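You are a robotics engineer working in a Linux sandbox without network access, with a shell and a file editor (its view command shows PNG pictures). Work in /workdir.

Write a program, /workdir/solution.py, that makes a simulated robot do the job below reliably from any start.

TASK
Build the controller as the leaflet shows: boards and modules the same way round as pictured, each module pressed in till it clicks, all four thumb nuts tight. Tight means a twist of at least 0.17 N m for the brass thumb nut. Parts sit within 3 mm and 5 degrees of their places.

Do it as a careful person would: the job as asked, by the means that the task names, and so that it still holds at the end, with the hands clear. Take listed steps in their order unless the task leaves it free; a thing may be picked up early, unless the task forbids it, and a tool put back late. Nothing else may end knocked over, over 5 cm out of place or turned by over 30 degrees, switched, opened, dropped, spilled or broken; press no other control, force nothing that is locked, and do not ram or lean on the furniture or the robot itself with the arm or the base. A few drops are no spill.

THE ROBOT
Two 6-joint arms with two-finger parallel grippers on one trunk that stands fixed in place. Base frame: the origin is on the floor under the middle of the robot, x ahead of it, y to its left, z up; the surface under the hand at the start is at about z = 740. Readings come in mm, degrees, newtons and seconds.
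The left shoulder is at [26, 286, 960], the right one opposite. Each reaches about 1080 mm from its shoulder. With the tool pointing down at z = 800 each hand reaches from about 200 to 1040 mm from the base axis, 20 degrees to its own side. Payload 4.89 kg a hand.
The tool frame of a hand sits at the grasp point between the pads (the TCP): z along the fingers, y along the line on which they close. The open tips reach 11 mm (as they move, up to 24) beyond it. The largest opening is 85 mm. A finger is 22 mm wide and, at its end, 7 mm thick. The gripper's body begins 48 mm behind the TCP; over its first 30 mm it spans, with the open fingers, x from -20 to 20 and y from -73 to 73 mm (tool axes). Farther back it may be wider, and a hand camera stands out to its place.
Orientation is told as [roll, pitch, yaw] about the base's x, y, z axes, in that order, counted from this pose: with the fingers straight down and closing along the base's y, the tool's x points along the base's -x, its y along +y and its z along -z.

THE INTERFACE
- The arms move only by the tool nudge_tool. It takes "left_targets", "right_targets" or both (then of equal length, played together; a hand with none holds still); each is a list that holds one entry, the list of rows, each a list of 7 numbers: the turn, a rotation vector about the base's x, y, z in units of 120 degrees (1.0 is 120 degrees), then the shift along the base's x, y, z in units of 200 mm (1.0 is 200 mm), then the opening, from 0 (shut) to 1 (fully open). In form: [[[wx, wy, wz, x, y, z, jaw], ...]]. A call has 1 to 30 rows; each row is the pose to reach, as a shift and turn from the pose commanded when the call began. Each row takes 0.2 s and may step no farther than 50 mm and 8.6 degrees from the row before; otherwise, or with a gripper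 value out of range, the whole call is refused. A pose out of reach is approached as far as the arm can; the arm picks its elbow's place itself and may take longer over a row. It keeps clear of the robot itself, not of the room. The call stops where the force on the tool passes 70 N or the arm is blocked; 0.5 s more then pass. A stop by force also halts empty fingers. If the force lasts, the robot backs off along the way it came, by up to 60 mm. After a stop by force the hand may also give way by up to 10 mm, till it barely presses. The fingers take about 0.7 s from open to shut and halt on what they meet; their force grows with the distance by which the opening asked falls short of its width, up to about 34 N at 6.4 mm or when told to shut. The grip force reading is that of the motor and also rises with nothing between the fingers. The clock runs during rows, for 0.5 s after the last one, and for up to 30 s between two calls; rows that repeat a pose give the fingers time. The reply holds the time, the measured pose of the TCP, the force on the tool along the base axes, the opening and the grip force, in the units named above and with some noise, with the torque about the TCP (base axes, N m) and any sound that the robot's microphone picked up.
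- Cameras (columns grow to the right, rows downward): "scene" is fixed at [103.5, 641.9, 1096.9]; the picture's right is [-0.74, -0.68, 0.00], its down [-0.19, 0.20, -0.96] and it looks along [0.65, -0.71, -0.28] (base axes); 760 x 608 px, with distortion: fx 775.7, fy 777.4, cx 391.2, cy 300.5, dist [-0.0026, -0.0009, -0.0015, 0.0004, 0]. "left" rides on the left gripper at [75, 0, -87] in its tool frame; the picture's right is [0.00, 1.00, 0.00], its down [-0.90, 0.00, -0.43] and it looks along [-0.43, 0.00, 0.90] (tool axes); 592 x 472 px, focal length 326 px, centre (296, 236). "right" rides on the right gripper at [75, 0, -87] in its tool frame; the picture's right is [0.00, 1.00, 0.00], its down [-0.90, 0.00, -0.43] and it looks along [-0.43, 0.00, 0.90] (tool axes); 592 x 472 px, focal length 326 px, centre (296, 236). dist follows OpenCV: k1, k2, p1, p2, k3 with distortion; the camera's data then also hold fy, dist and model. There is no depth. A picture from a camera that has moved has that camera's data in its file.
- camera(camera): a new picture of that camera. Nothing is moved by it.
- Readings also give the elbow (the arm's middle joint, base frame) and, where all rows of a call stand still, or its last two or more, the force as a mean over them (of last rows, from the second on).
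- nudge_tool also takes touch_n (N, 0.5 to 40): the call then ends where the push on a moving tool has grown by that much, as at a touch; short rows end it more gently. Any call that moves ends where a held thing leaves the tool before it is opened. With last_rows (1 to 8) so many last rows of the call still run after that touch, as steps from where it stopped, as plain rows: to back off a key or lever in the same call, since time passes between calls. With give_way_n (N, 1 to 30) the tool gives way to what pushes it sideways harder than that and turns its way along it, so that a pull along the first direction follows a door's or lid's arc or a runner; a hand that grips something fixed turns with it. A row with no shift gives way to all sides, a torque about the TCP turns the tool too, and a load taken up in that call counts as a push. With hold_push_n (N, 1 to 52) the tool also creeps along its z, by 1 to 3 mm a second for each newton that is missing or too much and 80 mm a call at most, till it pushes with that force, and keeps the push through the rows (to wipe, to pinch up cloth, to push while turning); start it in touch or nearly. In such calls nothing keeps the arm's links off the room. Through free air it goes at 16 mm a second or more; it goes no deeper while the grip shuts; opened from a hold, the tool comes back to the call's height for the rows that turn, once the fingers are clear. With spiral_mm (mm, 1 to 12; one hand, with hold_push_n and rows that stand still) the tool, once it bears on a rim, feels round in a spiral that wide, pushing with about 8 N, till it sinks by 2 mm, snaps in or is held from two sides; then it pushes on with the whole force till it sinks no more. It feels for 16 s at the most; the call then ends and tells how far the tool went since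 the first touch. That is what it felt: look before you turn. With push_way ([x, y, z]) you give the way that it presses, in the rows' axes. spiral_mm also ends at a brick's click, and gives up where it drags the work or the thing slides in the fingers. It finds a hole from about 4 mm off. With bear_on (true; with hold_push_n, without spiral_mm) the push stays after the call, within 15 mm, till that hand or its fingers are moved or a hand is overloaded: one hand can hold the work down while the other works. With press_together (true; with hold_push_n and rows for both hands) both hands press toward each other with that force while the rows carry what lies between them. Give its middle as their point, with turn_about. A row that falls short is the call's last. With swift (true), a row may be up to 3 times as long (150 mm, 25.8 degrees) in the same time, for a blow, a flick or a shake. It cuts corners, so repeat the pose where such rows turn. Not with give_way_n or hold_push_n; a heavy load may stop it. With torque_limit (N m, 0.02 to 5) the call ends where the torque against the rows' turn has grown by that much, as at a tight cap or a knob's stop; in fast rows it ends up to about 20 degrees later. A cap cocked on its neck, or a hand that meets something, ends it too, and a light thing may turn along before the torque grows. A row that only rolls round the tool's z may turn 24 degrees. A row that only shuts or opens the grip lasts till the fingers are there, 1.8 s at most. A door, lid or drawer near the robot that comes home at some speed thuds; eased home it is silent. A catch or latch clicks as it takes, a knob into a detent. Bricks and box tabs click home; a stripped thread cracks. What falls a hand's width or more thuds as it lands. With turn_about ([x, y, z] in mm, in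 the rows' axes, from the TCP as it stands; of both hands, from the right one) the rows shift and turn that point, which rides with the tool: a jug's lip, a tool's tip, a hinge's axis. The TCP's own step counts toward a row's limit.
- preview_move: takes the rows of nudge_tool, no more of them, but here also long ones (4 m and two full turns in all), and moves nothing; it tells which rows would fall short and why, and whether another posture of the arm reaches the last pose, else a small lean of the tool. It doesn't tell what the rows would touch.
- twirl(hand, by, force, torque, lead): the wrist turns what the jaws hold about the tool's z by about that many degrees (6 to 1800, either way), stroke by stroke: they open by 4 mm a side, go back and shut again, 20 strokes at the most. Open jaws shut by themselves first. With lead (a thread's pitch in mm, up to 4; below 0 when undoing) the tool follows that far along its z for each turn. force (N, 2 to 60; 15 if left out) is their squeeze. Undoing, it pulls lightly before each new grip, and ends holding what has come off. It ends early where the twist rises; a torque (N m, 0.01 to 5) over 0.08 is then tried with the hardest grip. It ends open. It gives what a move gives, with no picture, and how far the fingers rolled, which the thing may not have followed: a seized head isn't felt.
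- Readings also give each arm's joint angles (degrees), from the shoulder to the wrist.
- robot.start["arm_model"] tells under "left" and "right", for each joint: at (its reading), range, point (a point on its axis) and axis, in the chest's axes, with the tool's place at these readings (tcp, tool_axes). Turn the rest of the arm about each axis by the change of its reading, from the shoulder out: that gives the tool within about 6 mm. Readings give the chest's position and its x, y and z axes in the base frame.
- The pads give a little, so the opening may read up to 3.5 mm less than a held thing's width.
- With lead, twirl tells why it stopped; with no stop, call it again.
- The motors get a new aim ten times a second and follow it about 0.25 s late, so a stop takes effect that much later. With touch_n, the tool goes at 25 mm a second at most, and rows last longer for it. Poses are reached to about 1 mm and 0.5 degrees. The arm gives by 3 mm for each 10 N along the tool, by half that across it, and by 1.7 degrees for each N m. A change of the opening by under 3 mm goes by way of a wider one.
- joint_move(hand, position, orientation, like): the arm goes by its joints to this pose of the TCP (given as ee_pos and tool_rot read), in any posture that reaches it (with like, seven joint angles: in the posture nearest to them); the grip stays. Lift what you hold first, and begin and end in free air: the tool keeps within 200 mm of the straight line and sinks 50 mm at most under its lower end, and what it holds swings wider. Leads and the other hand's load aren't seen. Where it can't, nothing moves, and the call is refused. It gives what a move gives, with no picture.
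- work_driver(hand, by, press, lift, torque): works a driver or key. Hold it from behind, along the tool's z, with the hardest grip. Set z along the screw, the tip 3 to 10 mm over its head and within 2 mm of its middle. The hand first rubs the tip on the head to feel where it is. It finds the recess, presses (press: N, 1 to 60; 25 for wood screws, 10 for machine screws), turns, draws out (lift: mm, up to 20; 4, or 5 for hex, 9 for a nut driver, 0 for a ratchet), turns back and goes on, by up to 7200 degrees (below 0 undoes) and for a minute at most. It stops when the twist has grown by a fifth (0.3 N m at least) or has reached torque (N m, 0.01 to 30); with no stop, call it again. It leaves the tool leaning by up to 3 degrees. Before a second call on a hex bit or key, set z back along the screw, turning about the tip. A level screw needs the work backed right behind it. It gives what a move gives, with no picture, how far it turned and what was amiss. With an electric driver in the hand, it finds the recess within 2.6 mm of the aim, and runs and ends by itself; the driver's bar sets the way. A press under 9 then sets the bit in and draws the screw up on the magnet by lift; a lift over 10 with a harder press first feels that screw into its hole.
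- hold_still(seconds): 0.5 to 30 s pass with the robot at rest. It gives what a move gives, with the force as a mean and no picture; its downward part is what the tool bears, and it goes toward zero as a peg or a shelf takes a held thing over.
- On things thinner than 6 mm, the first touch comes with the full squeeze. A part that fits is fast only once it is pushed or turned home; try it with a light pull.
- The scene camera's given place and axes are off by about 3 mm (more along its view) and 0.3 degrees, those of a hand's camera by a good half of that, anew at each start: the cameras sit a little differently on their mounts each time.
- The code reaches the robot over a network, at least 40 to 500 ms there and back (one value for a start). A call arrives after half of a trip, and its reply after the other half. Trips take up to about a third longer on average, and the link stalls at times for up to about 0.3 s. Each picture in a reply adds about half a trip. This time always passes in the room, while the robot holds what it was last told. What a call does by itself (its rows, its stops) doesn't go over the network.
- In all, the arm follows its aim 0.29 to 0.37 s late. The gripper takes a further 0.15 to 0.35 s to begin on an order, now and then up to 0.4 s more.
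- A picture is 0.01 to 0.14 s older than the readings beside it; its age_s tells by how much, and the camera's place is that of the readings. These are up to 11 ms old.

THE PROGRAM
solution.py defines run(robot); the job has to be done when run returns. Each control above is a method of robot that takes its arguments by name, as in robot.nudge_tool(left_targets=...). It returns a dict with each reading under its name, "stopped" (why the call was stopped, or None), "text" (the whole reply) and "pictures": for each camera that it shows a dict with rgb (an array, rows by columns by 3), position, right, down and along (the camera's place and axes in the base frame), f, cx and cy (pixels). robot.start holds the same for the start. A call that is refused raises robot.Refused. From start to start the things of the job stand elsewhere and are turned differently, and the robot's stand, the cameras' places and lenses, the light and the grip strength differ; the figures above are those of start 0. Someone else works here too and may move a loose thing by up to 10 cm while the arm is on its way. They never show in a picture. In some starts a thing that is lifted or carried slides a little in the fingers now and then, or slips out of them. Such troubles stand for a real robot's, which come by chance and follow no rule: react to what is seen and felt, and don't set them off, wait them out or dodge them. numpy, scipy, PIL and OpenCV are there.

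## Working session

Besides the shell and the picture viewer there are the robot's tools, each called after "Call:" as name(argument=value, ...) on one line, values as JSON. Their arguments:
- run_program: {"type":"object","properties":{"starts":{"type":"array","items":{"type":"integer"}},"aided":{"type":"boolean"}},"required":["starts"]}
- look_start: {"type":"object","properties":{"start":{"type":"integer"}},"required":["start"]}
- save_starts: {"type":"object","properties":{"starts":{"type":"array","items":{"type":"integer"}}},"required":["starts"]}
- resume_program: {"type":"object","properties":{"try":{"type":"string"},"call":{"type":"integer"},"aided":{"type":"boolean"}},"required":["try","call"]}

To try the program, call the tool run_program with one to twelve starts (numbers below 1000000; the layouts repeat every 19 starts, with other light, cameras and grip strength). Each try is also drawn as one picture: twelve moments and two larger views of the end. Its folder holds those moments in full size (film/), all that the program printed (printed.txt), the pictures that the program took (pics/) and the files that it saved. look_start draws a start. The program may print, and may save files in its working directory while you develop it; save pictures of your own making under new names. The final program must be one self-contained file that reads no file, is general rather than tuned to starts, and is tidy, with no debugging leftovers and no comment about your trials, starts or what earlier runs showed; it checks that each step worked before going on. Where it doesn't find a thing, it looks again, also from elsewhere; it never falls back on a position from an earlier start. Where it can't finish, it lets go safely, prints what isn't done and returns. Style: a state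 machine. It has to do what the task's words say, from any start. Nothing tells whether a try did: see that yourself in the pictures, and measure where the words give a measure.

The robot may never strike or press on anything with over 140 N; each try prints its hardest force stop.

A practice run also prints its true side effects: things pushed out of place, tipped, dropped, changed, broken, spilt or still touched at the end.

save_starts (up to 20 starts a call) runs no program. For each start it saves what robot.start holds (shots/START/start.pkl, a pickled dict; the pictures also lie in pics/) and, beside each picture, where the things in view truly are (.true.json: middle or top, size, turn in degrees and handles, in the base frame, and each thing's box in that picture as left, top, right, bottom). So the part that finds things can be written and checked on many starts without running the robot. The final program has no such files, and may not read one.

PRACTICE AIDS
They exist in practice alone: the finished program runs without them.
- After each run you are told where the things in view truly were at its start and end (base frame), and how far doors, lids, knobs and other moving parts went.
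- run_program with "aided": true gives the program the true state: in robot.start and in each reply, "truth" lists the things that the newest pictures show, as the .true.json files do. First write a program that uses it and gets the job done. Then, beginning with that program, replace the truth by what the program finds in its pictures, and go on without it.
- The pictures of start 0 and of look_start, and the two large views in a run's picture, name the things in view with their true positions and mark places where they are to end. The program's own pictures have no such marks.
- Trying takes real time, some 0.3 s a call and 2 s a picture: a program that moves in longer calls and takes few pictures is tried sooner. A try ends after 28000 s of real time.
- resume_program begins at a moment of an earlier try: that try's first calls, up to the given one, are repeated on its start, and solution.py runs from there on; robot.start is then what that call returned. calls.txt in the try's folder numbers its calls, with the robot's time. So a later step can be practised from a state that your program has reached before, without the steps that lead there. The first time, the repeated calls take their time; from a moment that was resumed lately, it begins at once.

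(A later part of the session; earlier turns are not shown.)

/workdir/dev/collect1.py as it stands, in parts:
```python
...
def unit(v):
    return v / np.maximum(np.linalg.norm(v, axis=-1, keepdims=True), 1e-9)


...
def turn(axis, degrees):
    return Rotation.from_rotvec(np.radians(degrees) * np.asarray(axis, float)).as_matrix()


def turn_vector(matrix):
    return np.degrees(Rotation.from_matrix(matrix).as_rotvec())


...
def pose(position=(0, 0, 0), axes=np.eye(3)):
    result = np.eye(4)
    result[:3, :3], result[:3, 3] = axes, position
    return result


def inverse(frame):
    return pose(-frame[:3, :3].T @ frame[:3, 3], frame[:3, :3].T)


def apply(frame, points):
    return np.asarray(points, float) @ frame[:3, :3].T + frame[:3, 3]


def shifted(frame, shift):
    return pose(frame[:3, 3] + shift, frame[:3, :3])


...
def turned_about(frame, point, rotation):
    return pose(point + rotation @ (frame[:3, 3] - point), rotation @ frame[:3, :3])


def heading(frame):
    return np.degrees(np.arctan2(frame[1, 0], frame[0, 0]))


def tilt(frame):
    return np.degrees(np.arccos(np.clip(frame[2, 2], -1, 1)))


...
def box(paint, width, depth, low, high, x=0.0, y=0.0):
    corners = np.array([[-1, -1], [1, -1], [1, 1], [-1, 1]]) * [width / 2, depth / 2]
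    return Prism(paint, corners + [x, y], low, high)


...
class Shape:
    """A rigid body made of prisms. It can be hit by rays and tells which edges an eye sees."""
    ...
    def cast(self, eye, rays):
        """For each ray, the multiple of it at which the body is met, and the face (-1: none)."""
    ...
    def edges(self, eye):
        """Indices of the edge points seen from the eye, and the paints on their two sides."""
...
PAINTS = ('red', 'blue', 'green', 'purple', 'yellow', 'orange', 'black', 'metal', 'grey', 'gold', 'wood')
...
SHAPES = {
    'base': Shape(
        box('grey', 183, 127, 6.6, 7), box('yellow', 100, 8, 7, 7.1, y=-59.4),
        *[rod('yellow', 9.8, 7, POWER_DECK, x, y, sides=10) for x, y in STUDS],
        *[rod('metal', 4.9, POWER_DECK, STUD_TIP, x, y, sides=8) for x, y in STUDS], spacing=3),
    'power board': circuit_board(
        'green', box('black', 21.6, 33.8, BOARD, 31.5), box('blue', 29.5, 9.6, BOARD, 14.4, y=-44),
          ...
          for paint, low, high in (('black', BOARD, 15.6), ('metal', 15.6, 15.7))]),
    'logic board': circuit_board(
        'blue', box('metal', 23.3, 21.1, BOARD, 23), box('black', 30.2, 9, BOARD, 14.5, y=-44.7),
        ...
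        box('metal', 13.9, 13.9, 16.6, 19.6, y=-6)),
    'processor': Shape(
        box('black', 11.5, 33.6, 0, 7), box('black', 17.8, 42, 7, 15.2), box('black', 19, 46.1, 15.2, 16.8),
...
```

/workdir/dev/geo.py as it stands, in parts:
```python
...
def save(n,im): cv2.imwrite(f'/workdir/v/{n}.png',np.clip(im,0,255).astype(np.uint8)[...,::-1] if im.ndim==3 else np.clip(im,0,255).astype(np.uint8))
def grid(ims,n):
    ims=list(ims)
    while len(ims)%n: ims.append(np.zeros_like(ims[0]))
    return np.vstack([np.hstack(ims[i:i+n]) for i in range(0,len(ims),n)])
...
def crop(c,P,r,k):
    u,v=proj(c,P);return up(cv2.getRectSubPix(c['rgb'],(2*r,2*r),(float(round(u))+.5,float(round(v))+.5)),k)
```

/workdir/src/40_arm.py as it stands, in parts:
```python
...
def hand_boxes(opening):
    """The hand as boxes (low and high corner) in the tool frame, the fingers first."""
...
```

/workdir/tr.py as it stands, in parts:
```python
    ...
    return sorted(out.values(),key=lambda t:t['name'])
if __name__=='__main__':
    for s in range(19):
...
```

View /workdir/v/ov4.png

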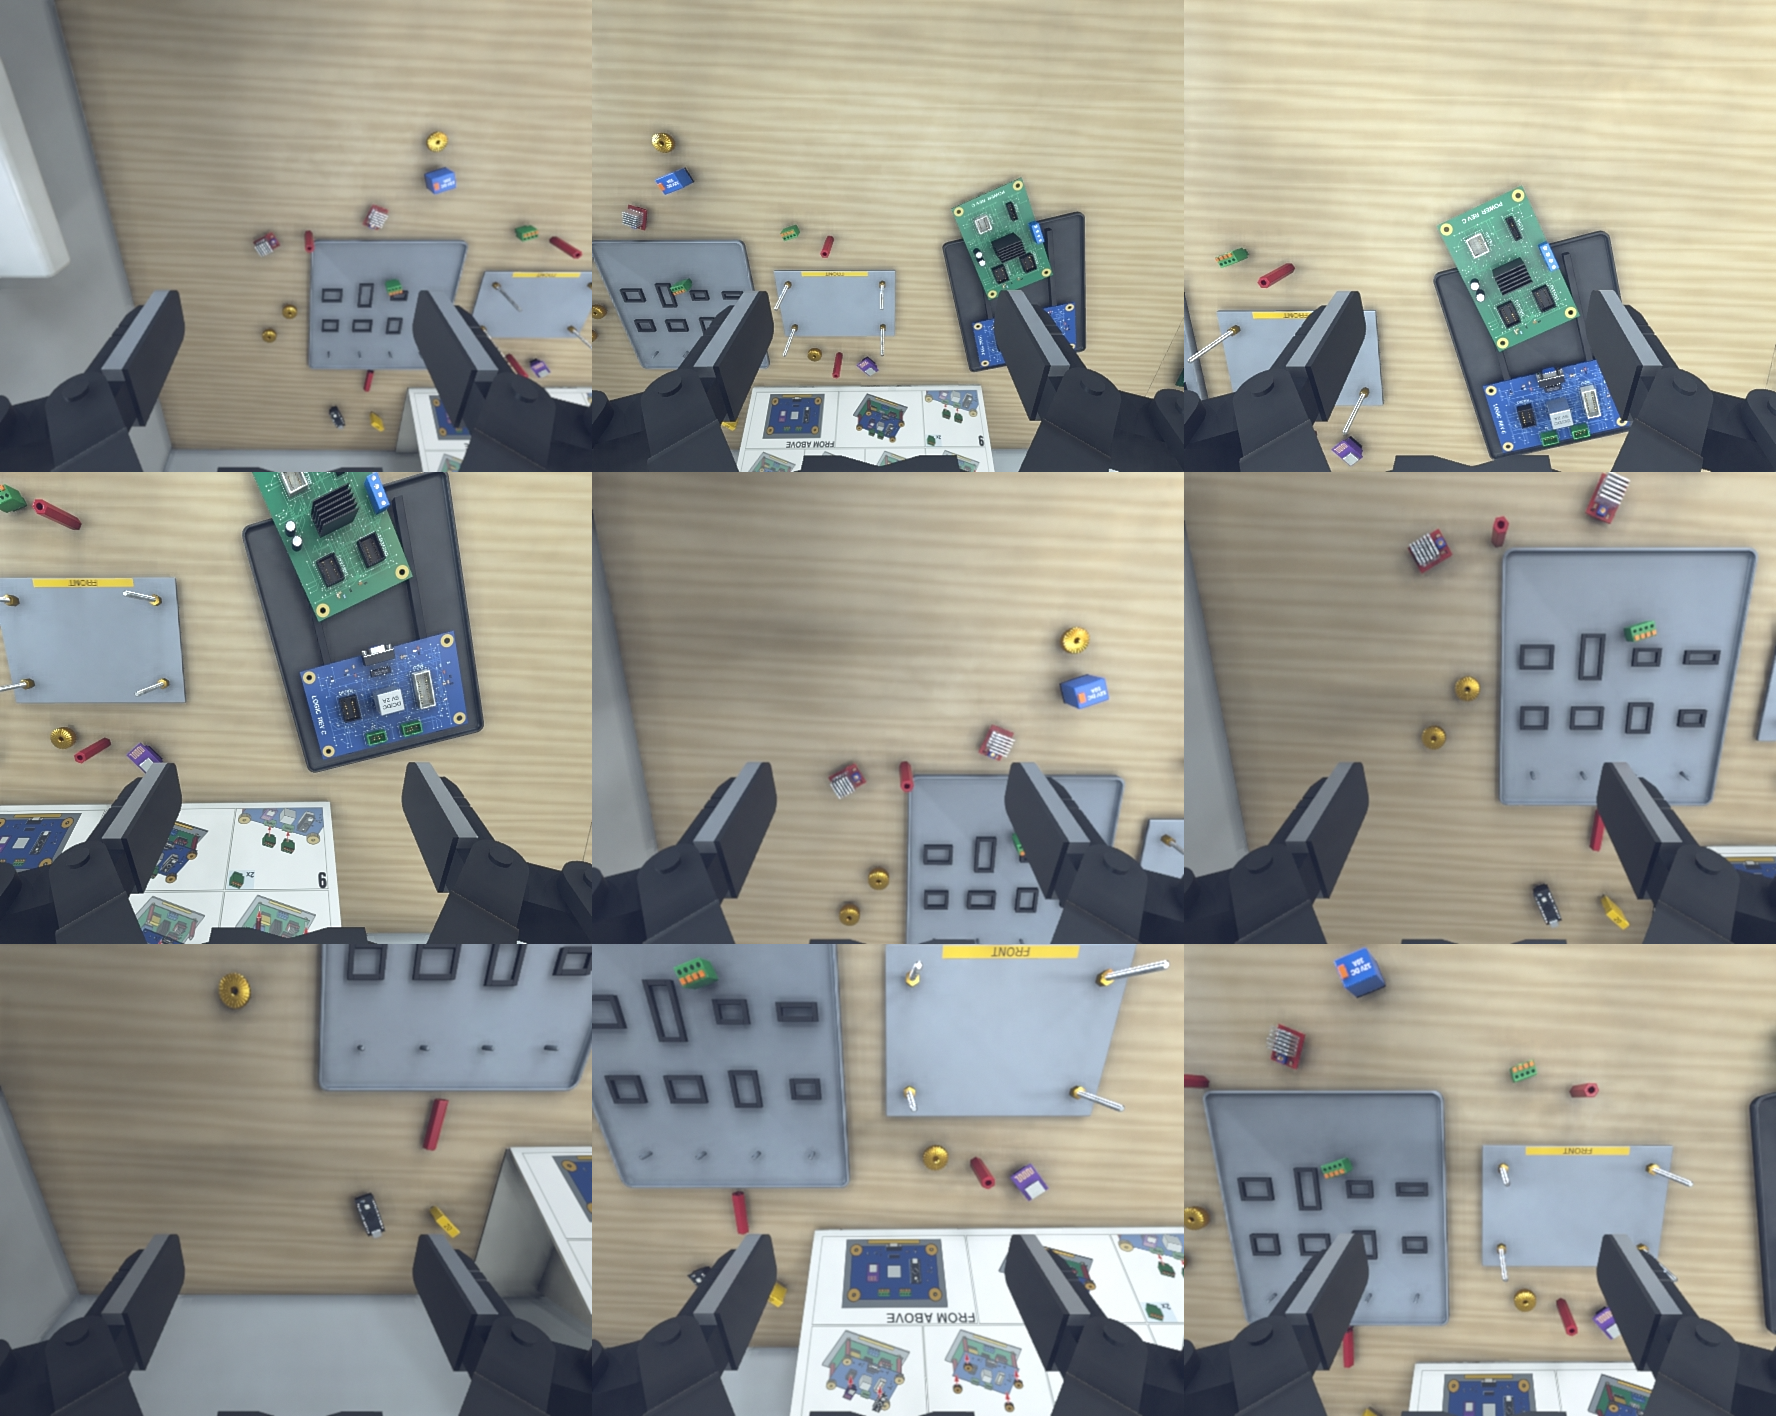

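```bash
cd /workdir && cat > dev/data.py <<'E'
import glob,pickle,numpy as np,types,os
def load_src(upto='99'):
    g={}
    for f in sorted(glob.glob('/workdir/src/*.py')):
        if os.path.basename(f)[:2]<=upto: exec(compile(open(f).read(),f,'exec'),g)
    return g
LOGS={int(f.split('start')[1].split('/')[0]):f for f in glob.glob('/workdir/runs/00[78]_start*/log.pkl')}
def log(s): return pickle.load(open(LOGS[s],'rb'))
def start(s): return pickle.load(open(f'/workdir/shots/{s}/start.pkl','rb'))
KIND={'controller base':'base','power board':'power board','logic board':'logic board','long red spacer':'spacer','motor driver module':'driver','plug-in relay':'relay','blade fuse':'fuse','processor module':'processor','radio module':'radio','terminal plug':'plug','brass thumb nut':'nut'}
def things(L):
    out=[]
    for l in L:
        for t in l['truth']:
            if not any(o['name']==t['name'] and np.linalg.norm(np.subtract(o['centre'],t['centre']))<4 for o in out): out.append(t)
    return out
E
cat > /tmp/a.py <<'E'
from dev.geo import *
from dev.data import *
globals().update(load_src('20'))
ims=[]
for s in sorted(LOGS):
    L=log(s)
    print(s,sorted(set(t['name'] for t in things(L))-set(KIND)),len(things(L)),end=' ')
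    for l in L[:2]:
        c=l['pic'];A=pose(c['position'],np.stack([c['right'],c['down'],c['along']],1))
        M=inverse(l['tool'])@A
        rgb=c['rgb'][:270].reshape(-1,3).astype(float);w=rgb[(rgb[:,0]>rgb[:,2]*1.05)]
        print(M[:3,3].round(1),c['f'],np.median(w,0),end=' ')
    print()
    ims.append(cv2.resize(L[0]['pic']['rgb'],None,fx=.7,fy=.7,interpolation=cv2.INTER_AREA))
save('a',grid(ims,4))
E
python -c "exec(open('/tmp/a.py').read())"
```

```text
1 [] 16 [ 74.5   0.1 -87.9] 326.4 [150. 149. 135.] [ 77.3  -0.8 -87.9] 326.4 [168. 161. 141.] 
2 [] 16 [ 75.   -0.4 -88.1] 326.4 [152. 152. 133.] [ 75.7  -0.2 -88. ] 326.4 [181. 180. 157.] 
3 [] 16 [ 75.    0.3 -87.9] 326.4 [167. 167. 150.] [ 74.6  -0.2 -88. ] 326.4 [215. 207. 177.] 
4 [] 16 [ 74.    0.2 -88.3] 326.4 [172. 164. 145.] [ 75.6   0.  -88.3] 326.4 [197. 189. 161.] 
5 [] 16 [ 75.2  -0.4 -88.1] 326.4 [219. 196. 157.] [ 75.1   1.3 -88.1] 326.4 [203. 187. 155.] 
6 [] 16 [ 74.6  -0.2 -88.5] 326.4 [160. 157. 139.] [ 75.6   0.1 -87.9] 326.4 [210. 213. 187.] 
7 [] 18 [ 75.2  -0.3 -88.3] 326.4 [165. 162. 134.] [ 75.    0.6 -88.5] 326.4 [229. 215. 176.] 
8 [] 16 [ 75.1   0.6 -88. ] 326.4 [188. 170. 141.] [ 74.5  -0.6 -87.9] 326.4 [250. 242. 203.] 
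10 [] 16 [ 75.2  -0.5 -88.2] 326.4 [170. 161. 140.] [ 75.7   0.6 -87.8] 326.4 [224. 211. 180.] 
12 [] 16 [ 75.2  -0.6 -88. ] 326.4 [130. 127. 109.] [ 74.9   0.  -88.1] 326.4 [181. 161. 127.] 
13 [] 17 [ 74.4  -0.1 -88.2] 326.4 [162. 157. 135.] [ 76.1   0.1 -88.1] 326.4 [180. 178. 155.] 
14 [] 17 [ 74.7   0.2 -88.2] 326.4 [154. 155. 138.] [ 75.2  -0.7 -88.1] 326.4 [174. 174. 154.] 
15 [] 16 [ 74.9   0.2 -88.3] 326.4 [191. 180. 155.] [ 75.1  -0.5 -88.2] 326.4 [185. 181. 159.] 
16 [] 16 [ 75.2  -0.8 -87.9] 326.4 [157. 148. 123.] [ 75.3   0.9 -88.5] 326.4 [184. 179. 151.] 
17 [] 16 [ 75.7   0.4 -88. ] 326.4 [135. 133. 114.] [ 74.1  -0.8 -87.9] 326.4 [182. 180. 153.] 
18 [] 16 [ 75.8  -0.3 -88.2] 326.4 [150. 140. 123.] [ 74.1   0.3 -88.1] 326.4 [194. 180. 157.] 
```

View /workdir/v/a.png

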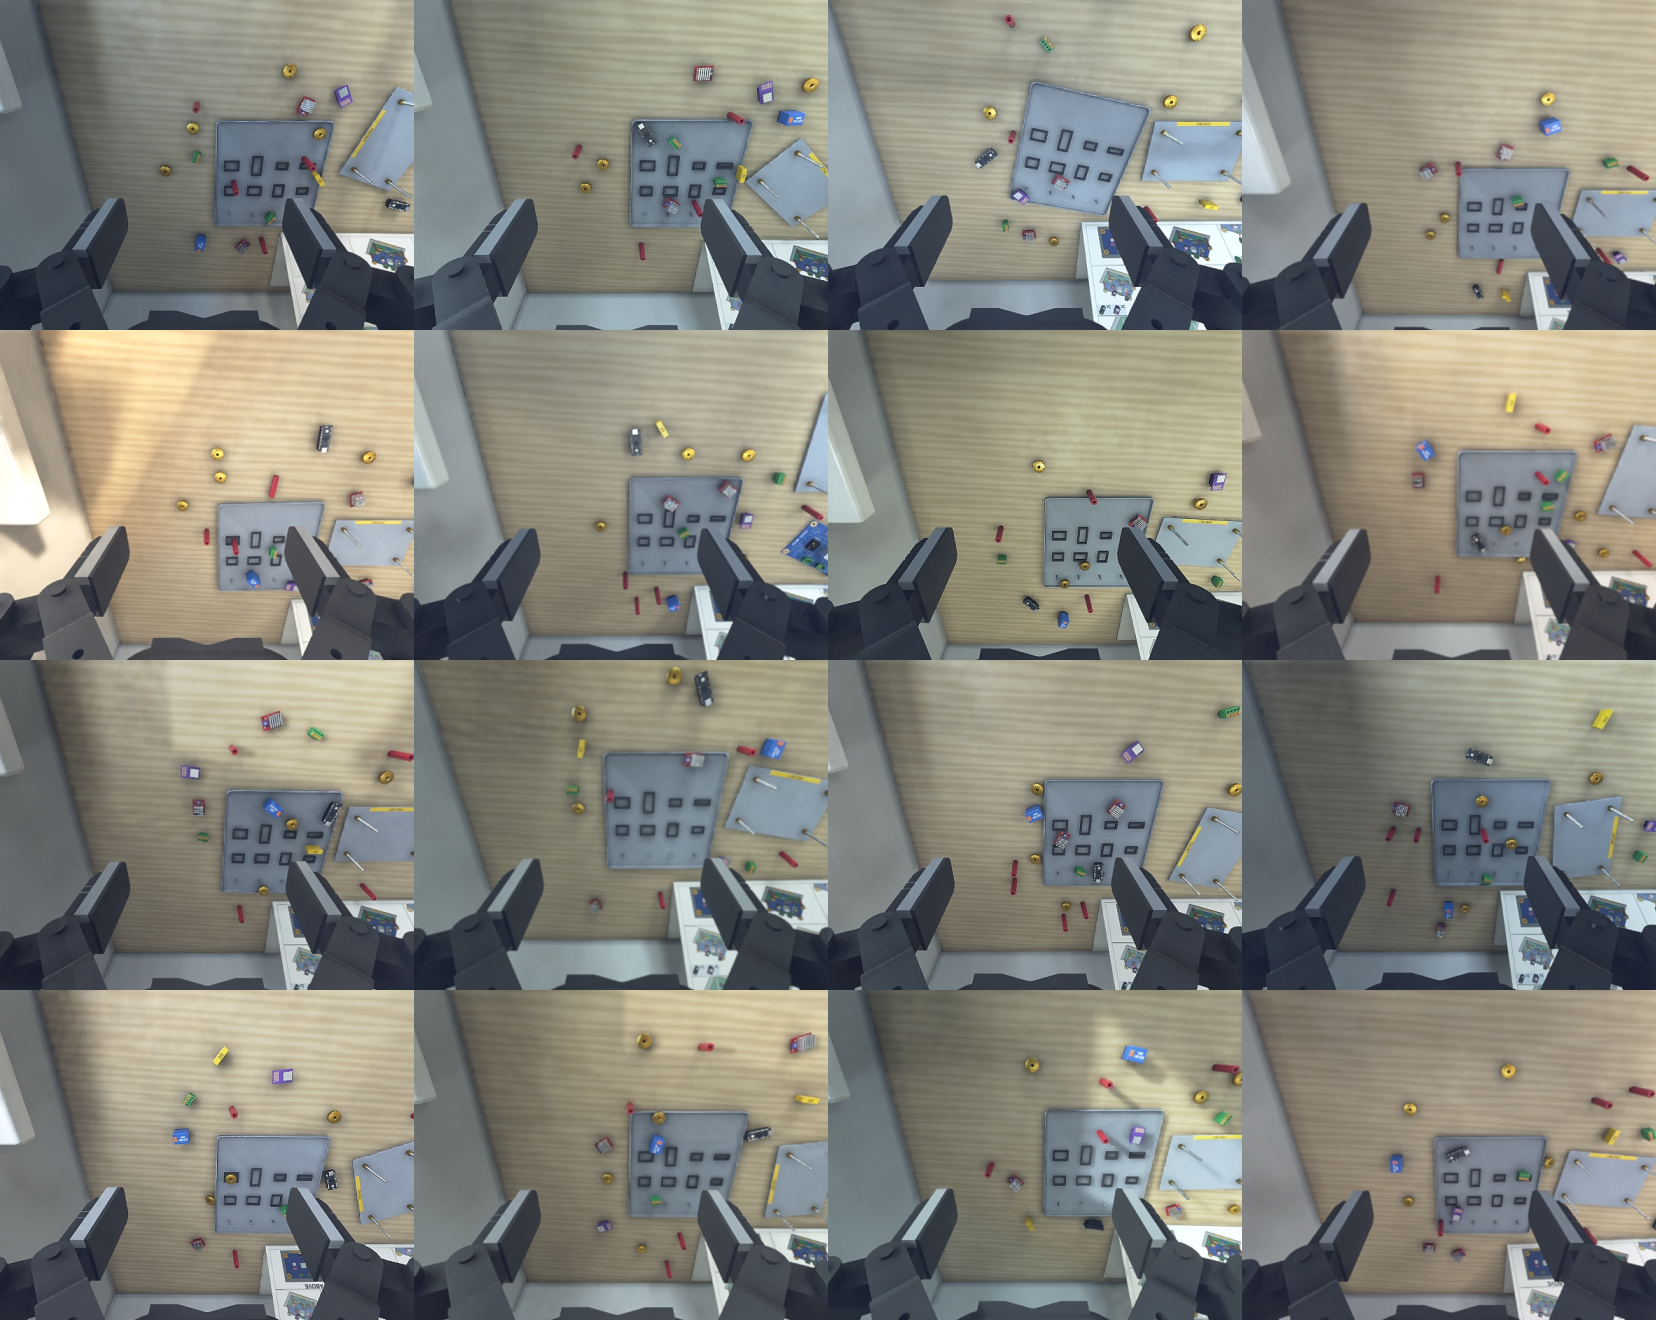

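```bash
cd /workdir && cat > dev/label.py <<'E'
# fit poses from truth with gradient-only edges, store poses + mount errors for later labelling
from dev.geo import *
from dev.data import *
globals().update(load_src('20'));exec(open('src/40_arm.py').read())
def fingers(o): return Shape(*[box('black',*(h-l)[:2],l[2],h[2],*(h+l)[:2]/2) for l,h in hand_boxes(o)[:8]],spacing=100)
class V:
    def __init__(s,l,mount):
        c=l['pic'];s.rgb=cv2.GaussianBlur(c['rgb'].astype(np.float32),(0,0),.6);s.mount=mount;s.tool=l['tool']
        s.given=pose(c['position'],Rotation.from_matrix(np.stack([c['right'],c['down'],c['along']],1)).as_matrix());s.f=c['f'];s.c=np.array([c['cx'],c['cy']])-.5
    @property
    def cam(s): return s.given@pose(s.mount[:3],turn(s.mount[3:],1))
    def proj(s,P):
        q=apply(inverse(s.cam),P);return s.f*q[...,:2]/q[...,2:]+s.c
def mask(uv): return (uv[:,0]>8)&(uv[:,0]<584)&(uv[:,1]>8)&((uv[:,1]<278)|((uv[:,0]>197)&(uv[:,0]<400)&(uv[:,1]<440)))
def fit(S,P,vs,rs,cal=False,sl=(5,5,3,2,2,10)):
    P0=P.copy()
    for r in rs:
        A=np.zeros((12,12));b=np.zeros(12);M=apply(P,S.middle);E=[]
        for v in vs:
            C=v.cam;idx,_=S.edges(apply(inverse(P),C[:3,3]));W=apply(P,S.points[idx]);uv=v.proj(W)
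            t=unit(v.proj(W+.1*S.ways[idx]@P[:3,:3].T)-uv);n=np.c_[-t[:,1],t[:,0]];s=np.arange(-r-1,r+1.01,.25)
            q=(uv[:,None]+s[None,:,None]*n[:,None]).astype(np.float32);pr=cv2.remap(v.rgb,q,None,cv2.INTER_CUBIC)
            g=np.linalg.norm(pr[:,4:]-pr[:,:-4],axis=2);s=s[2:-2];pk=(g[:,1:-1]>=g[:,:-2])&(g[:,1:-1]>g[:,2:])
            sc=pk*g[:,1:-1]*np.exp(-.5*(s[1:-1]/(.6*r))**2);k=sc.argmax(1)+1;i=np.arange(len(k));a,bb,d=g[i,k-1],g[i,k],g[i,k+1]
            e=s[k]+.25*np.clip(.5*(a-d)/(a-2*bb+d-1e-6),-.5,.5);w=np.clip((sc.max(1)-3)/12,0,1)*mask(uv);E+=list(abs(e[w>.2]));w/=1+(e/(.3*r))**2
            q=apply(inverse(C),W);gq=v.f/q[:,2:]*np.c_[n,-(n*q[:,:2]).sum(1)/q[:,2]];gw=gq@C[:3,:3].T
            J=np.c_[gw,np.radians(np.cross(W-M,gw)),-gq*cal,-np.radians(np.cross(q,gq))*cal];A+=J.T@(J*w[:,None]);b+=J.T@(w*e)
        pr=1/np.r_[sl,2,2,3,.3,.3,.3]**2;off=np.r_[M-apply(P0,S.middle),turn_vector(P[:3,:3]@P0[:3,:3].T),vs[0].mount*cal]
        d=np.linalg.solve(A+np.diag(pr),b-pr*off);P=shifted(turned_about(P,M,turn(d[3:6],1)),d[:3]);vs[0].mount+=d[6:]
    return P,np.median(E)
def true_pose(t):
    k=KIND[t['name']];R=turn(Z,t['yaw']+(30 if k=='spacer' else 0));return pose(np.array(t['centre'])-R@(SHAPES[k].middle if k!='base' else [0,0,35]),R)
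if __name__=='__main__':
  out={}
  for s in sorted(LOGS):
    L=log(s);T=things(L);mt={'left':np.zeros(6),'right':np.zeros(6)};res=[]
    T0=json.load(open(f'shots/{s}/pics/000_scene.true.json'))['things']
    B={}
    for side in mt:
        ls=[l for l in L if l['tag']=='c0' and l['side']==side];vs=[V(l,mt[side]) for l in ls]
        B[side],e=fit(SHAPES['base'],true_pose(T0[0]),vs,(6,5,4,3,3,2,2,1.5,1.5),True)
        M=np.mean([inverse(v.tool)@v.cam for v in vs],0)
        print(s,side[0],len(vs),mt[side].round(2),'in tool',M[:3,3].round(2),'base',B[side][:3,3].round(2),round(heading(B[side]),2),round(tilt(B[side]),2),round(e,2))
    res.append(('base',B['right'],'c0',e));o=[]
    for k in range(1,16):
        vs=[V(l,mt[l['side']]) for l in L if l['tag']==f'c{k}'];kind=KIND[T0[k]['name']]
        if not vs or T0[k].get('tilt',0)>15: continue
        P0=true_pose(T0[k]);P,e=fit(SHAPES[kind],P0,vs,(10,8,8,6,5,4,3,2,2,1.5,1.5) if T0[k].get('tilt') and k<3 else (3,2,2,1.5,1.5),sl=(5,5,3,10,10,10) if T0[k].get('tilt') else (5,5,3,1,1,10))
        res.append((kind,P,f'c{k}',e,apply(P,SHAPES[kind].middle)-T0[k]['centre']))
    out[s]=(mt,res)
  pickle.dump(out,open('dev/fitted.pkl','wb'))
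  for k in list(SHAPES)[1:]:
    d=np.array([r[4] for s in out for r in out[s][1] if r[0]==k]);print(k,len(d),np.median(d,0).round(2),d.std(0).round(2),abs(d).max(0).round(2),np.mean([r[3] for s in out for r in out[s][1] if r[0]==k]).round(2))
E
time python -m dev.label
```

```text
1 l 5 [ 1.36  0.98  0.78 -0.65 -0.06 -0.  ] in tool [ 75.01   0.77 -87.39] base [599.62  36.45 741.08] -19.21 0.69 0.37
1 r 5 [ 1.46  0.59 -2.46  0.07  0.01 -0.11] in tool [ 75.25   1.18 -90.82] base [600.18  37.19 740.64] -19.25 0.32 0.28
2 l 5 [-1.93  1.43 -1.51  0.2  -0.04  0.06] in tool [ 74.67  -2.18 -90.24] base [697.17  38.71 740.73] -131.74 0.11 0.27
2 r 5 [ 0.84  1.09  4.92  0.02  0.03 -0.19] in tool [ 71.89   0.63 -84.  ] base [698.6   38.67 740.08] -131.38 0.15 0.27
3 l 5 [ 1.71  0.94  1.85  0.14 -0.18  0.19] in tool [ 73.1    1.71 -86.72] base [618.36  -9.93 740.02] -90.16 0.18 0.3
3 r 5 [ 1.65  2.38 -0.96  0.16  0.25  0.02] in tool [ 73.33   1.88 -89.93] base [617.7   -9.39 739.95] -90.07 0.12 0.27
4 l 4 [ 1.38 -0.79 -3.12  0.38  0.05  0.04] in tool [ 77.06   1.04 -90.67] base [767.17  39.83 740.31] -89.83 0.38 0.29
4 r 4 [-0.54 -1.01  1.75  0.05 -0.26 -0.02] in tool [ 75.02  -0.68 -85.84] base [768.39  39.96 740.08] -89.95 0.02 0.3
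5 l 4 [-0.43 -0.43  1.25 -0.04  0.1  -0.07] in tool [ 75.26  -0.21 -86.99] base [767.68  40.91 739.46] -89.78 0.17 0.28
5 r 4 [-0.46  1.71 -1.67  0.08  0.16 -0.  ] in tool [ 74.47  -0.58 -90.5 ] base [767.2   39.42 740.04] -89.99 0.15 0.27
6 l 5 [ 1.51  1.85 -1.2   0.51  0.09  0.11] in tool [ 74.1    1.23 -89.81] base [541.7   83.69 740.81] -178.42 0.51 0.29
6 r 5 [ 0.75  0.47  0.32  0.21  0.16 -0.06] in tool [ 74.36   0.51 -87.91] base [542.62  83.59 740.02] -178.09 0.11 0.25
7 l 4 [ 0.33  1.82 -0.52  0.02  0.23  0.09] in tool [ 73.93   0.66 -89.47] base [770.66  31.54 740.91] -93.55 0.08 0.27
7 r 4 [-0.83  0.84  3.58 -0.1  -0.13  0.15] in tool [ 72.96  -0.72 -85.28] base [770.51  29.88 738.91] -93.67 0.23 0.23
8 l 5 [-0.54  0.18  1.41 -0.09  0.13  0.  ] in tool [ 73.89  -0.56 -86.97] base [604.51  57.01 740.11] 175.22 0.17 0.27
8 r 5 [-0.39 -0.3   2.23 -0.14 -0.08 -0.08] in tool [ 74.21  -0.12 -85.94] base [603.89  58.22 740.44] 175.23 0.08 0.29
10 l 5 [-1.36  0.74 -1.2   0.    0.1  -0.02] in tool [ 75.27  -1.24 -89.57] base [668.02  40.63 740.44] -90.1 0.15 0.27
10 r 5 [ 0.14 -0.45 -1.72  0.23 -0.21  0.12] in tool [ 7.636e+01 -7.000e-02 -8.930e+01] base [668.3   39.7  740.69] -90.05 0.15 0.28
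12 l 5 [ 0.08  0.41 -0.52 -0.03  0.06  0.03] in tool [ 75.22   0.22 -88.85] base [606.12 -16.35 740.91] -100.39 0.34 0.26
12 r 5 [ 0.24 -0.32  0.22 -0.17 -0.15  0.2 ] in tool [ 7.553e+01 -3.000e-02 -8.750e+01] base [606.04 -17.55 740.23] -100.43 0.09 0.31
13 l 5 [ 0.83 -0.74 -0.13 -0.05 -0.05  0.  ] in tool [ 76.05   0.49 -87.88] base [710.27  57.92 740.28] -10.56 0.14 0.26
13 r 4 [ 1.54  0.94  0.15 -0.06 -0.09 -0.04] in tool [ 74.02   1.35 -88.39] base [711.68  57.97 739.97] -10.41 0.15 0.24
14 l 5 [-0.88 -0.35  4.71  0.02  0.12 -0.2 ] in tool [ 73.16  -1.45 -83.87] base [687.   -43.79 739.77] -170.92 0.29 0.28
14 r 5 [ 2.27  1.21  1.22 -0.06  0.07  0.19] in tool [ 73.09   2.24 -87.48] base [687.76 -42.63 740.19] -171.1 0.27 0.29
15 l 5 [-0.75  0.75  0.15  0.05  0.3   0.22] in tool [ 73.9   -0.86 -88.44] base [719.11  61.29 740.68] 21.61 0.21 0.27
15 r 4 [ 0.29  2.33 -0.15  0.28  0.02 -0.1 ] in tool [ 72.64   0.31 -89.18] base [719.13  62.44 741.27] 21.59 0.21 0.27
16 l 5 [-1.23  0.48  1.23 -0.   -0.07  0.22] in tool [ 74.49  -1.02 -87.29] base [708.19  62.53 740.18] 5.98 0.15 0.25
16 r 4 [ 1.   -0.18 -0.31  0.12  0.05 -0.07] in tool [ 75.43   0.88 -88.31] base [708.55  61.27 740.77] 6.05 0.12 0.29
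17 l 5 [-1.71 -1.4   0.78 -0.06  0.11  0.05] in tool [ 75.46  -1.81 -86.83] base [668.07  32.59 739.82] -89.0 0.17 0.26
17 r 5 [ 0.47  0.07 -1.16  0.07 -0.1  -0.  ] in tool [ 75.35   0.62 -89.16] base [667.63  33.8  739.91] -88.77 0.16 0.27
18 l 5 [ 0.58 -0.06  0.77 -0.03 -0.11 -0.11] in tool [ 74.79   0.93 -87.28] base [706.55  -1.99 740.23] -95.38 0.19 0.28
18 r 5 [-0.68 -0.2  -1.92  0.17 -0.2  -0.11] in tool [ 76.27  -0.55 -89.7 ] base [705.75  -2.77 739.97] -95.17 0.08 0.28
power board 16 [-0.17 -0.18  0.05] [0.64 0.6  0.46] [1.17 1.05 1.35] 0.22
logic board 16 [-0.34  0.01  1.02] [0.69 0.69 0.91] [1.15 1.03 3.69] 0.24
driver 32 [ 0.49  0.1  -0.18] [0.46 0.51 0.64] [1.31 1.07 1.48] 0.32
fuse 16 [0.13 0.05 0.26] [0.28 0.53 0.57] [0.71 1.1  1.3 ] 0.26
relay 16 [ 0.35  0.04 -0.09] [0.46 0.45 0.61] [1.31 0.93 1.11] 0.32
spacer 62 [ 0.12 -0.02  0.87] [0.45 0.44 0.8 ] [1.21 0.93 2.36] 0.22
nut 15 [ 0.37 -0.02  0.46] [0.54 0.41 0.34] [1.35 0.86 0.85] 0.4
radio 16 [ 0.43 -0.18  0.19] [0.44 0.51 0.5 ] [1.01 1.2  0.98] 0.27
processor 15 [ 0.08  0.   -0.17] [0.51 0.55 0.94] [1.33 1.02 1.42] 0.39
plug 32 [ 0.16 -0.14  0.82] [0.38 0.49 0.62] [0.86 1.12 2.17] 0.26
real	0m12.717s
user	0m12.573s
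sys	0m0.328s
```

```bash
cd /workdir && cat > dev/colours.py <<'E'
from dev.label import *
import dev.geo as G
F=pickle.load(open('dev/fitted.pkl','rb'));rng=np.random.default_rng(0)
D=[];crops={}
for s in sorted(LOGS):
    L=log(s);mt,res=F[s];ref={}
    for side in mt:
        l=[l for l in L if l['side']==side and l['tag']=='over'][0];im=l['pic']['rgb'];p=im[:270].reshape(-1,3).astype(float)
        warm=p[:,0]-p[:,2];w=np.median(p[warm>np.percentile(warm,50)],0)
        fin=np.median(np.vstack([im[400:460,10:90].reshape(-1,3),im[400:460,500:580].reshape(-1,3)]),0)
        ref[side]=np.r_[w,fin]
    for r in res:
        kind,P,tag=r[:3];S=SHAPES[kind]
        for j,l in enumerate([l for l in L if l['tag']==tag]):
            v=V(l,mt[l['side']]);uv=v.proj(apply(P,S.corners));lo=np.clip(uv.min(0)-12,0,[591,471]).astype(int);hi=np.clip(uv.max(0)+12,0,[591,471]).astype(int)
            g=np.stack(np.meshgrid(np.arange(lo[0],hi[0]),np.arange(lo[1],hi[1])),-1);C=inverse(P)@v.cam
            rays=np.c_[(g.reshape(-1,2)-v.c)/v.f,np.ones(g.size//2)]@C[:3,:3].T
            lab=(S.paints[S.cast(C[:3,3],rays)[1]].reshape(g.shape[:2])+1).astype(np.uint8)
            ok=(cv2.erode(lab,np.ones((3,3)))==cv2.dilate(lab,np.ones((3,3))))&mask(g.reshape(-1,2)).reshape(lab.shape)
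            rgb=v.rgb[lo[1]:hi[1],lo[0]:hi[0]];med=np.median(v.rgb[:270:4,::4].mean(2))
            for p in np.unique(lab):
                px=rgb[ok&(lab==p)]
                if p==0 and (kind in('base','power board','logic board') or P[2,3]>742): continue
                if len(px): D.append((s,kind,PAINTS[p-1] if p else 'wood',px[rng.permutation(len(px))[:150]],ref[l['side']],med))
            if j==0 and kind not in crops.setdefault(s,{}): crops[s][kind]=cv2.resize(G.crop(l['pic'],apply(P,S.middle),48 if S.size[0]<100 else 170,1),(96,96),interpolation=cv2.INTER_AREA)
pickle.dump(D,open('dev/pix.pkl','wb'))
save('a',grid([crops[s].get(k,np.zeros((96,96,3),np.uint8)) for k in SHAPES for s in sorted(LOGS)],16))
E
python -m dev.colours; python -c "import matplotlib; print(matplotlib.__version__)"
```

```text
Traceback (most recent call last):
  File "<string>", line 1, in <module>
    import matplotlib; print(matplotlib.__version__)
    ^^^^^^^^^^^^^^^^^
ModuleNotFoundError: No module named 'matplotlib'
```

View /workdir/v/a.png

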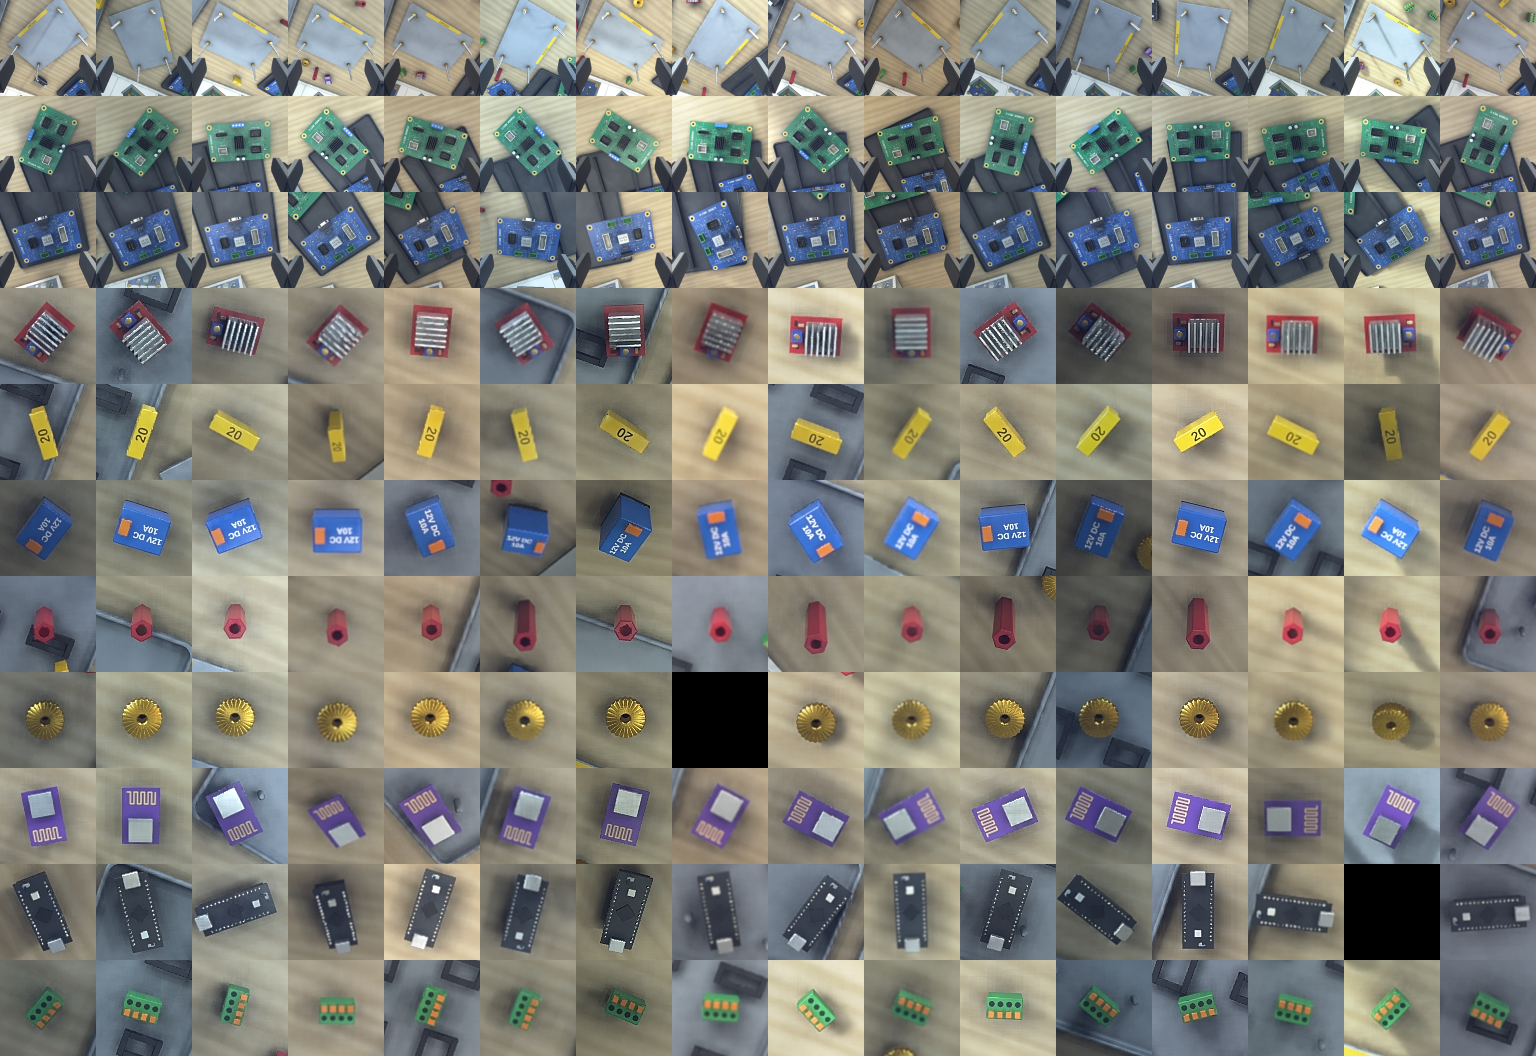

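```bash
cd /workdir && cat > /tmp/a.py <<'E'
from dev.geo import *
D=pickle.load(open('dev/pix.pkl','rb'))
col=dict(red=(255,0,0),blue=(0,0,255),green=(0,170,0),purple=(170,0,200),yellow=(220,200,0),orange=(255,120,0),black=(0,0,0),metal=(0,220,220),grey=(130,130,130),gold=(255,150,200),wood=(130,70,20))
def feat(px,wb):
    p=px*wb;s=p.sum(1)+30
    return np.c_[(p[:,0]-.5*(p[:,1]+p[:,2]))/s,.866*(p[:,1]-p[:,2])/s]
print(np.mean([d[4] for d in D],0))
ims=[]
for mode in range(2):
    im=np.full((800,800,3),255,np.uint8)
    for k in np.random.permutation(len(D)):
        s,kind,p,px,ref,med=D[k]
        wb=np.ones(3) if mode==0 else (np.array([1.1,1.04,.86])/ref[:3]*ref[:3].mean())
        f=feat(px[:40],wb);uv=np.clip(400+f*[900,-900],0,799).astype(int);im[uv[:,1],uv[:,0]]=col[p]
    for d in D:
        s,kind,p,px,ref,med=d
        wb=np.ones(3) if mode==0 else (np.array([1.1,1.04,.86])/ref[:3]*ref[:3].mean())
        cv2.circle(im,tuple(int(v) for v in 400+np.median(feat(px,wb),0)*[900,-900]),2,col[p],-1)
    for r in (90,180,270): cv2.circle(im,(400,400),r,(0,0,0),1)
    ims.append(im)
save('a',np.hstack(ims))
import collections
G=collections.defaultdict(list)
for s,kind,p,px,ref,med in D:
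    f=feat(px,np.array([1.1,1.04,.86])/ref[:3]*ref[:3].mean());G[p,kind].append(np.c_[np.degrees(np.arctan2(f[:,1],f[:,0])),np.hypot(*f.T),px.mean(1)/med])
for k in sorted(G):
    a=np.vstack(G[k]);m=np.degrees(np.angle(np.exp(1j*np.radians(a[:,0])).mean()));a[:,0]=(a[:,0]-m+180)%360-180+m
    print('%-8s %-12s'%k,*['%5.0f'%v for v in np.percentile(a[:,0],[10,50,90])],'|',*['%.2f'%v for v in np.percentile(a[:,1],[2,10,50,90,99])],'|',*['%.2f'%v for v in np.percentile(a[:,2],[10,50,90])])
E
python -c "exec(open('/tmp/a.py').read())"
```

```text
[181.60050125 174.41152882 148.67067669  47.72481203  53.80551378
  65.35639098]
black    logic board   -145  -139  -134 | 0.01 0.04 0.07 0.13 0.18 | 0.34 0.50 0.73
black    nut            -30    26    40 | 0.03 0.05 0.12 0.19 0.23 | 0.23 0.33 0.43
black    plug           151   167   191 | 0.06 0.07 0.10 0.13 0.14 | 0.33 0.38 0.43
black    power board   -167  -142  -136 | 0.01 0.04 0.08 0.14 0.17 | 0.21 0.31 0.43
black    processor     -155  -144  -137 | 0.01 0.02 0.05 0.07 0.09 | 0.37 0.46 0.68
black    radio         -128  -120  -117 | 0.05 0.06 0.12 0.15 0.16 | 0.25 0.28 0.32
black    relay         -136  -134  -131 | 0.06 0.07 0.10 0.11 0.13 | 0.32 0.35 0.37
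black    spacer         -59   -29   -15 | 0.09 0.11 0.16 0.26 0.32 | 0.27 0.33 0.40
blue     driver        -136  -127    42 | 0.01 0.03 0.12 0.22 0.28 | 0.51 0.70 1.01
blue     logic board   -143  -140  -139 | 0.07 0.13 0.20 0.24 0.26 | 0.67 0.89 1.12
blue     power board   -153  -147  -145 | 0.02 0.08 0.23 0.28 0.31 | 0.42 0.87 1.09
blue     relay         -143  -141  -138 | 0.05 0.11 0.24 0.30 0.32 | 0.67 0.82 1.16
gold     logic board     46    49   199 | 0.01 0.04 0.10 0.13 0.15 | 0.50 1.38 1.71
gold     power board     50    54    66 | 0.03 0.06 0.12 0.14 0.15 | 0.46 1.04 1.17
green    logic board    132   147   162 | 0.05 0.08 0.16 0.19 0.22 | 0.42 0.58 0.89
green    plug           125   136   145 | 0.10 0.12 0.16 0.18 0.21 | 0.53 0.68 0.83
green    power board    156   160   166 | 0.06 0.10 0.14 0.18 0.21 | 0.49 0.62 0.77
grey     base          -163  -155  -150 | 0.03 0.03 0.04 0.05 0.06 | 0.93 1.02 1.13
metal    base            49   173   202 | 0.00 0.01 0.02 0.03 0.05 | 0.72 1.04 1.48
metal    driver        -235  -156   -17 | 0.00 0.01 0.02 0.05 0.09 | 0.55 0.82 1.30
metal    fuse            43    43    43 | 0.07 0.07 0.07 0.07 0.07 | 0.58 0.58 0.58
metal    logic board     79   180   212 | 0.01 0.01 0.02 0.05 0.14 | 0.82 1.28 1.85
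metal    power board     73   139   181 | 0.01 0.01 0.01 0.03 0.05 | 0.61 0.86 1.35
metal    processor       66   161   204 | 0.01 0.01 0.01 0.03 0.05 | 0.95 1.21 1.56
metal    radio           78   156   198 | 0.01 0.01 0.02 0.02 0.05 | 0.96 1.18 1.57
orange   plug            23    26    31 | 0.17 0.20 0.24 0.27 0.30 | 0.83 0.96 1.09
orange   relay           16    23    27 | 0.11 0.17 0.25 0.30 0.31 | 0.84 0.96 1.15
purple   radio         -107  -102     2 | 0.03 0.04 0.14 0.19 0.20 | 0.62 0.76 1.07
red      driver         -28    -9    -2 | 0.04 0.08 0.17 0.25 0.32 | 0.43 0.55 0.71
red      spacer         -13    -8     1 | 0.10 0.15 0.21 0.28 0.32 | 0.50 0.64 0.76
wood     driver          36    43    47 | 0.02 0.04 0.06 0.07 0.09 | 0.70 0.89 1.04
wood     fuse            42    45    48 | 0.04 0.05 0.06 0.07 0.09 | 0.71 0.86 1.00
wood     nut             42    46    50 | 0.04 0.05 0.06 0.08 0.13 | 0.70 0.88 1.03
wood     plug            44    47    52 | 0.04 0.05 0.06 0.07 0.08 | 0.73 0.87 1.04
wood     processor       40    45    51 | 0.01 0.04 0.06 0.08 0.09 | 0.63 0.87 1.04
wood     radio           39    43    47 | 0.02 0.04 0.06 0.07 0.08 | 0.68 0.86 1.02
wood     relay           38    45    50 | 0.01 0.03 0.05 0.07 0.09 | 0.67 0.88 1.11
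wood     spacer          36    43    48 | 0.02 0.04 0.06 0.07 0.08 | 0.74 0.90 1.05
yellow   base            44    51    54 | 0.05 0.12 0.23 0.27 0.29 | 0.58 1.00 1.12
yellow   fuse            49    50    54 | 0.17 0.20 0.26 0.30 0.33 | 0.74 0.96 1.14
yellow   nut             39    44    47 | 0.10 0.16 0.20 0.24 0.27 | 0.51 0.67 0.99
```

View /workdir/v/a.png

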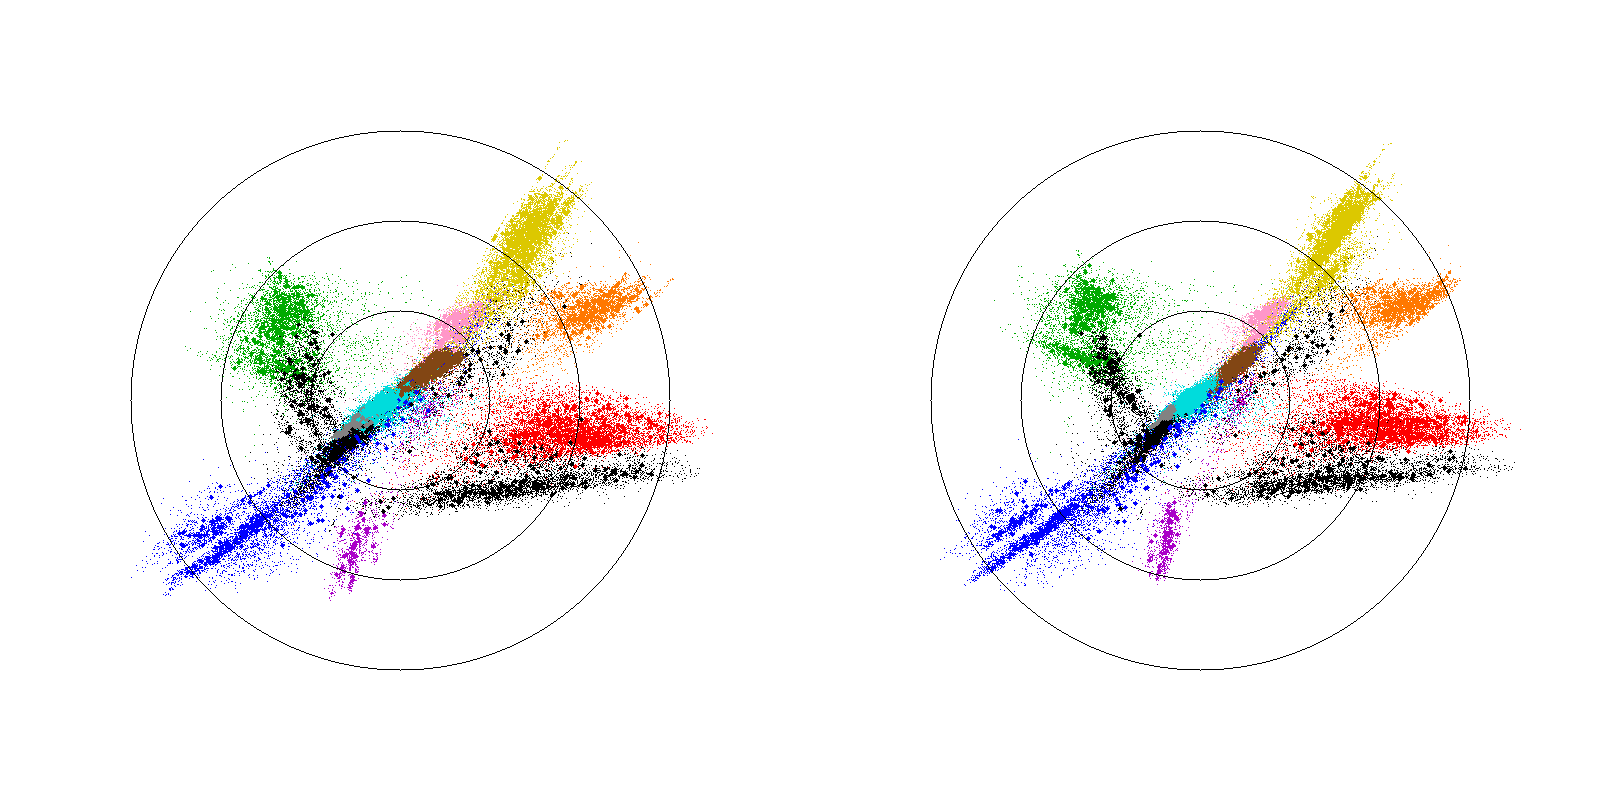

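```bash
cd /workdir && cat > /tmp/a.py <<'E'
from dev.label import *
F=pickle.load(open('dev/fitted.pkl','rb'))
def orth(v,P,x0,x1,y0,y1,ppm,step=50):
    xs=np.arange(x0,x1,1/ppm);ys=np.arange(y1,y0,-1/ppm);g=np.stack([*np.meshgrid(xs,ys),np.zeros((len(ys),len(xs)))],-1)
    im=cv2.remap(v.rgb,v.proj(apply(P,g)).astype(np.float32),None,cv2.INTER_CUBIC)
    for x in range(-400,400,step):
        for y in range(-400,400,step): cv2.drawMarker(im,(int((x-x0)*ppm),int((y1-y)*ppm)),(255,0,0) if x or y else (255,0,255),0,5)
    return im
L=log(4);mt=F[4][0];sv=[V(l,mt[l['side']]) for l in L if l['tag'] in('survey','over')]
P=pose([955,28,740],turn(Z,-90)@turn(X,60))
a=[orth(sv[k],P,-250,250,-30,220,1.5) for k in (3,7)]
P=pose([790,-195,749],turn(Z,-90))
b=[orth(sv[k],P,-125,125,-130,130,3) for k in (5,8)]
save('a',np.vstack([np.hstack(a),np.hstack(b)]))
E
python -c "exec(open('/tmp/a.py').read())"
```

```text
(no output)
```

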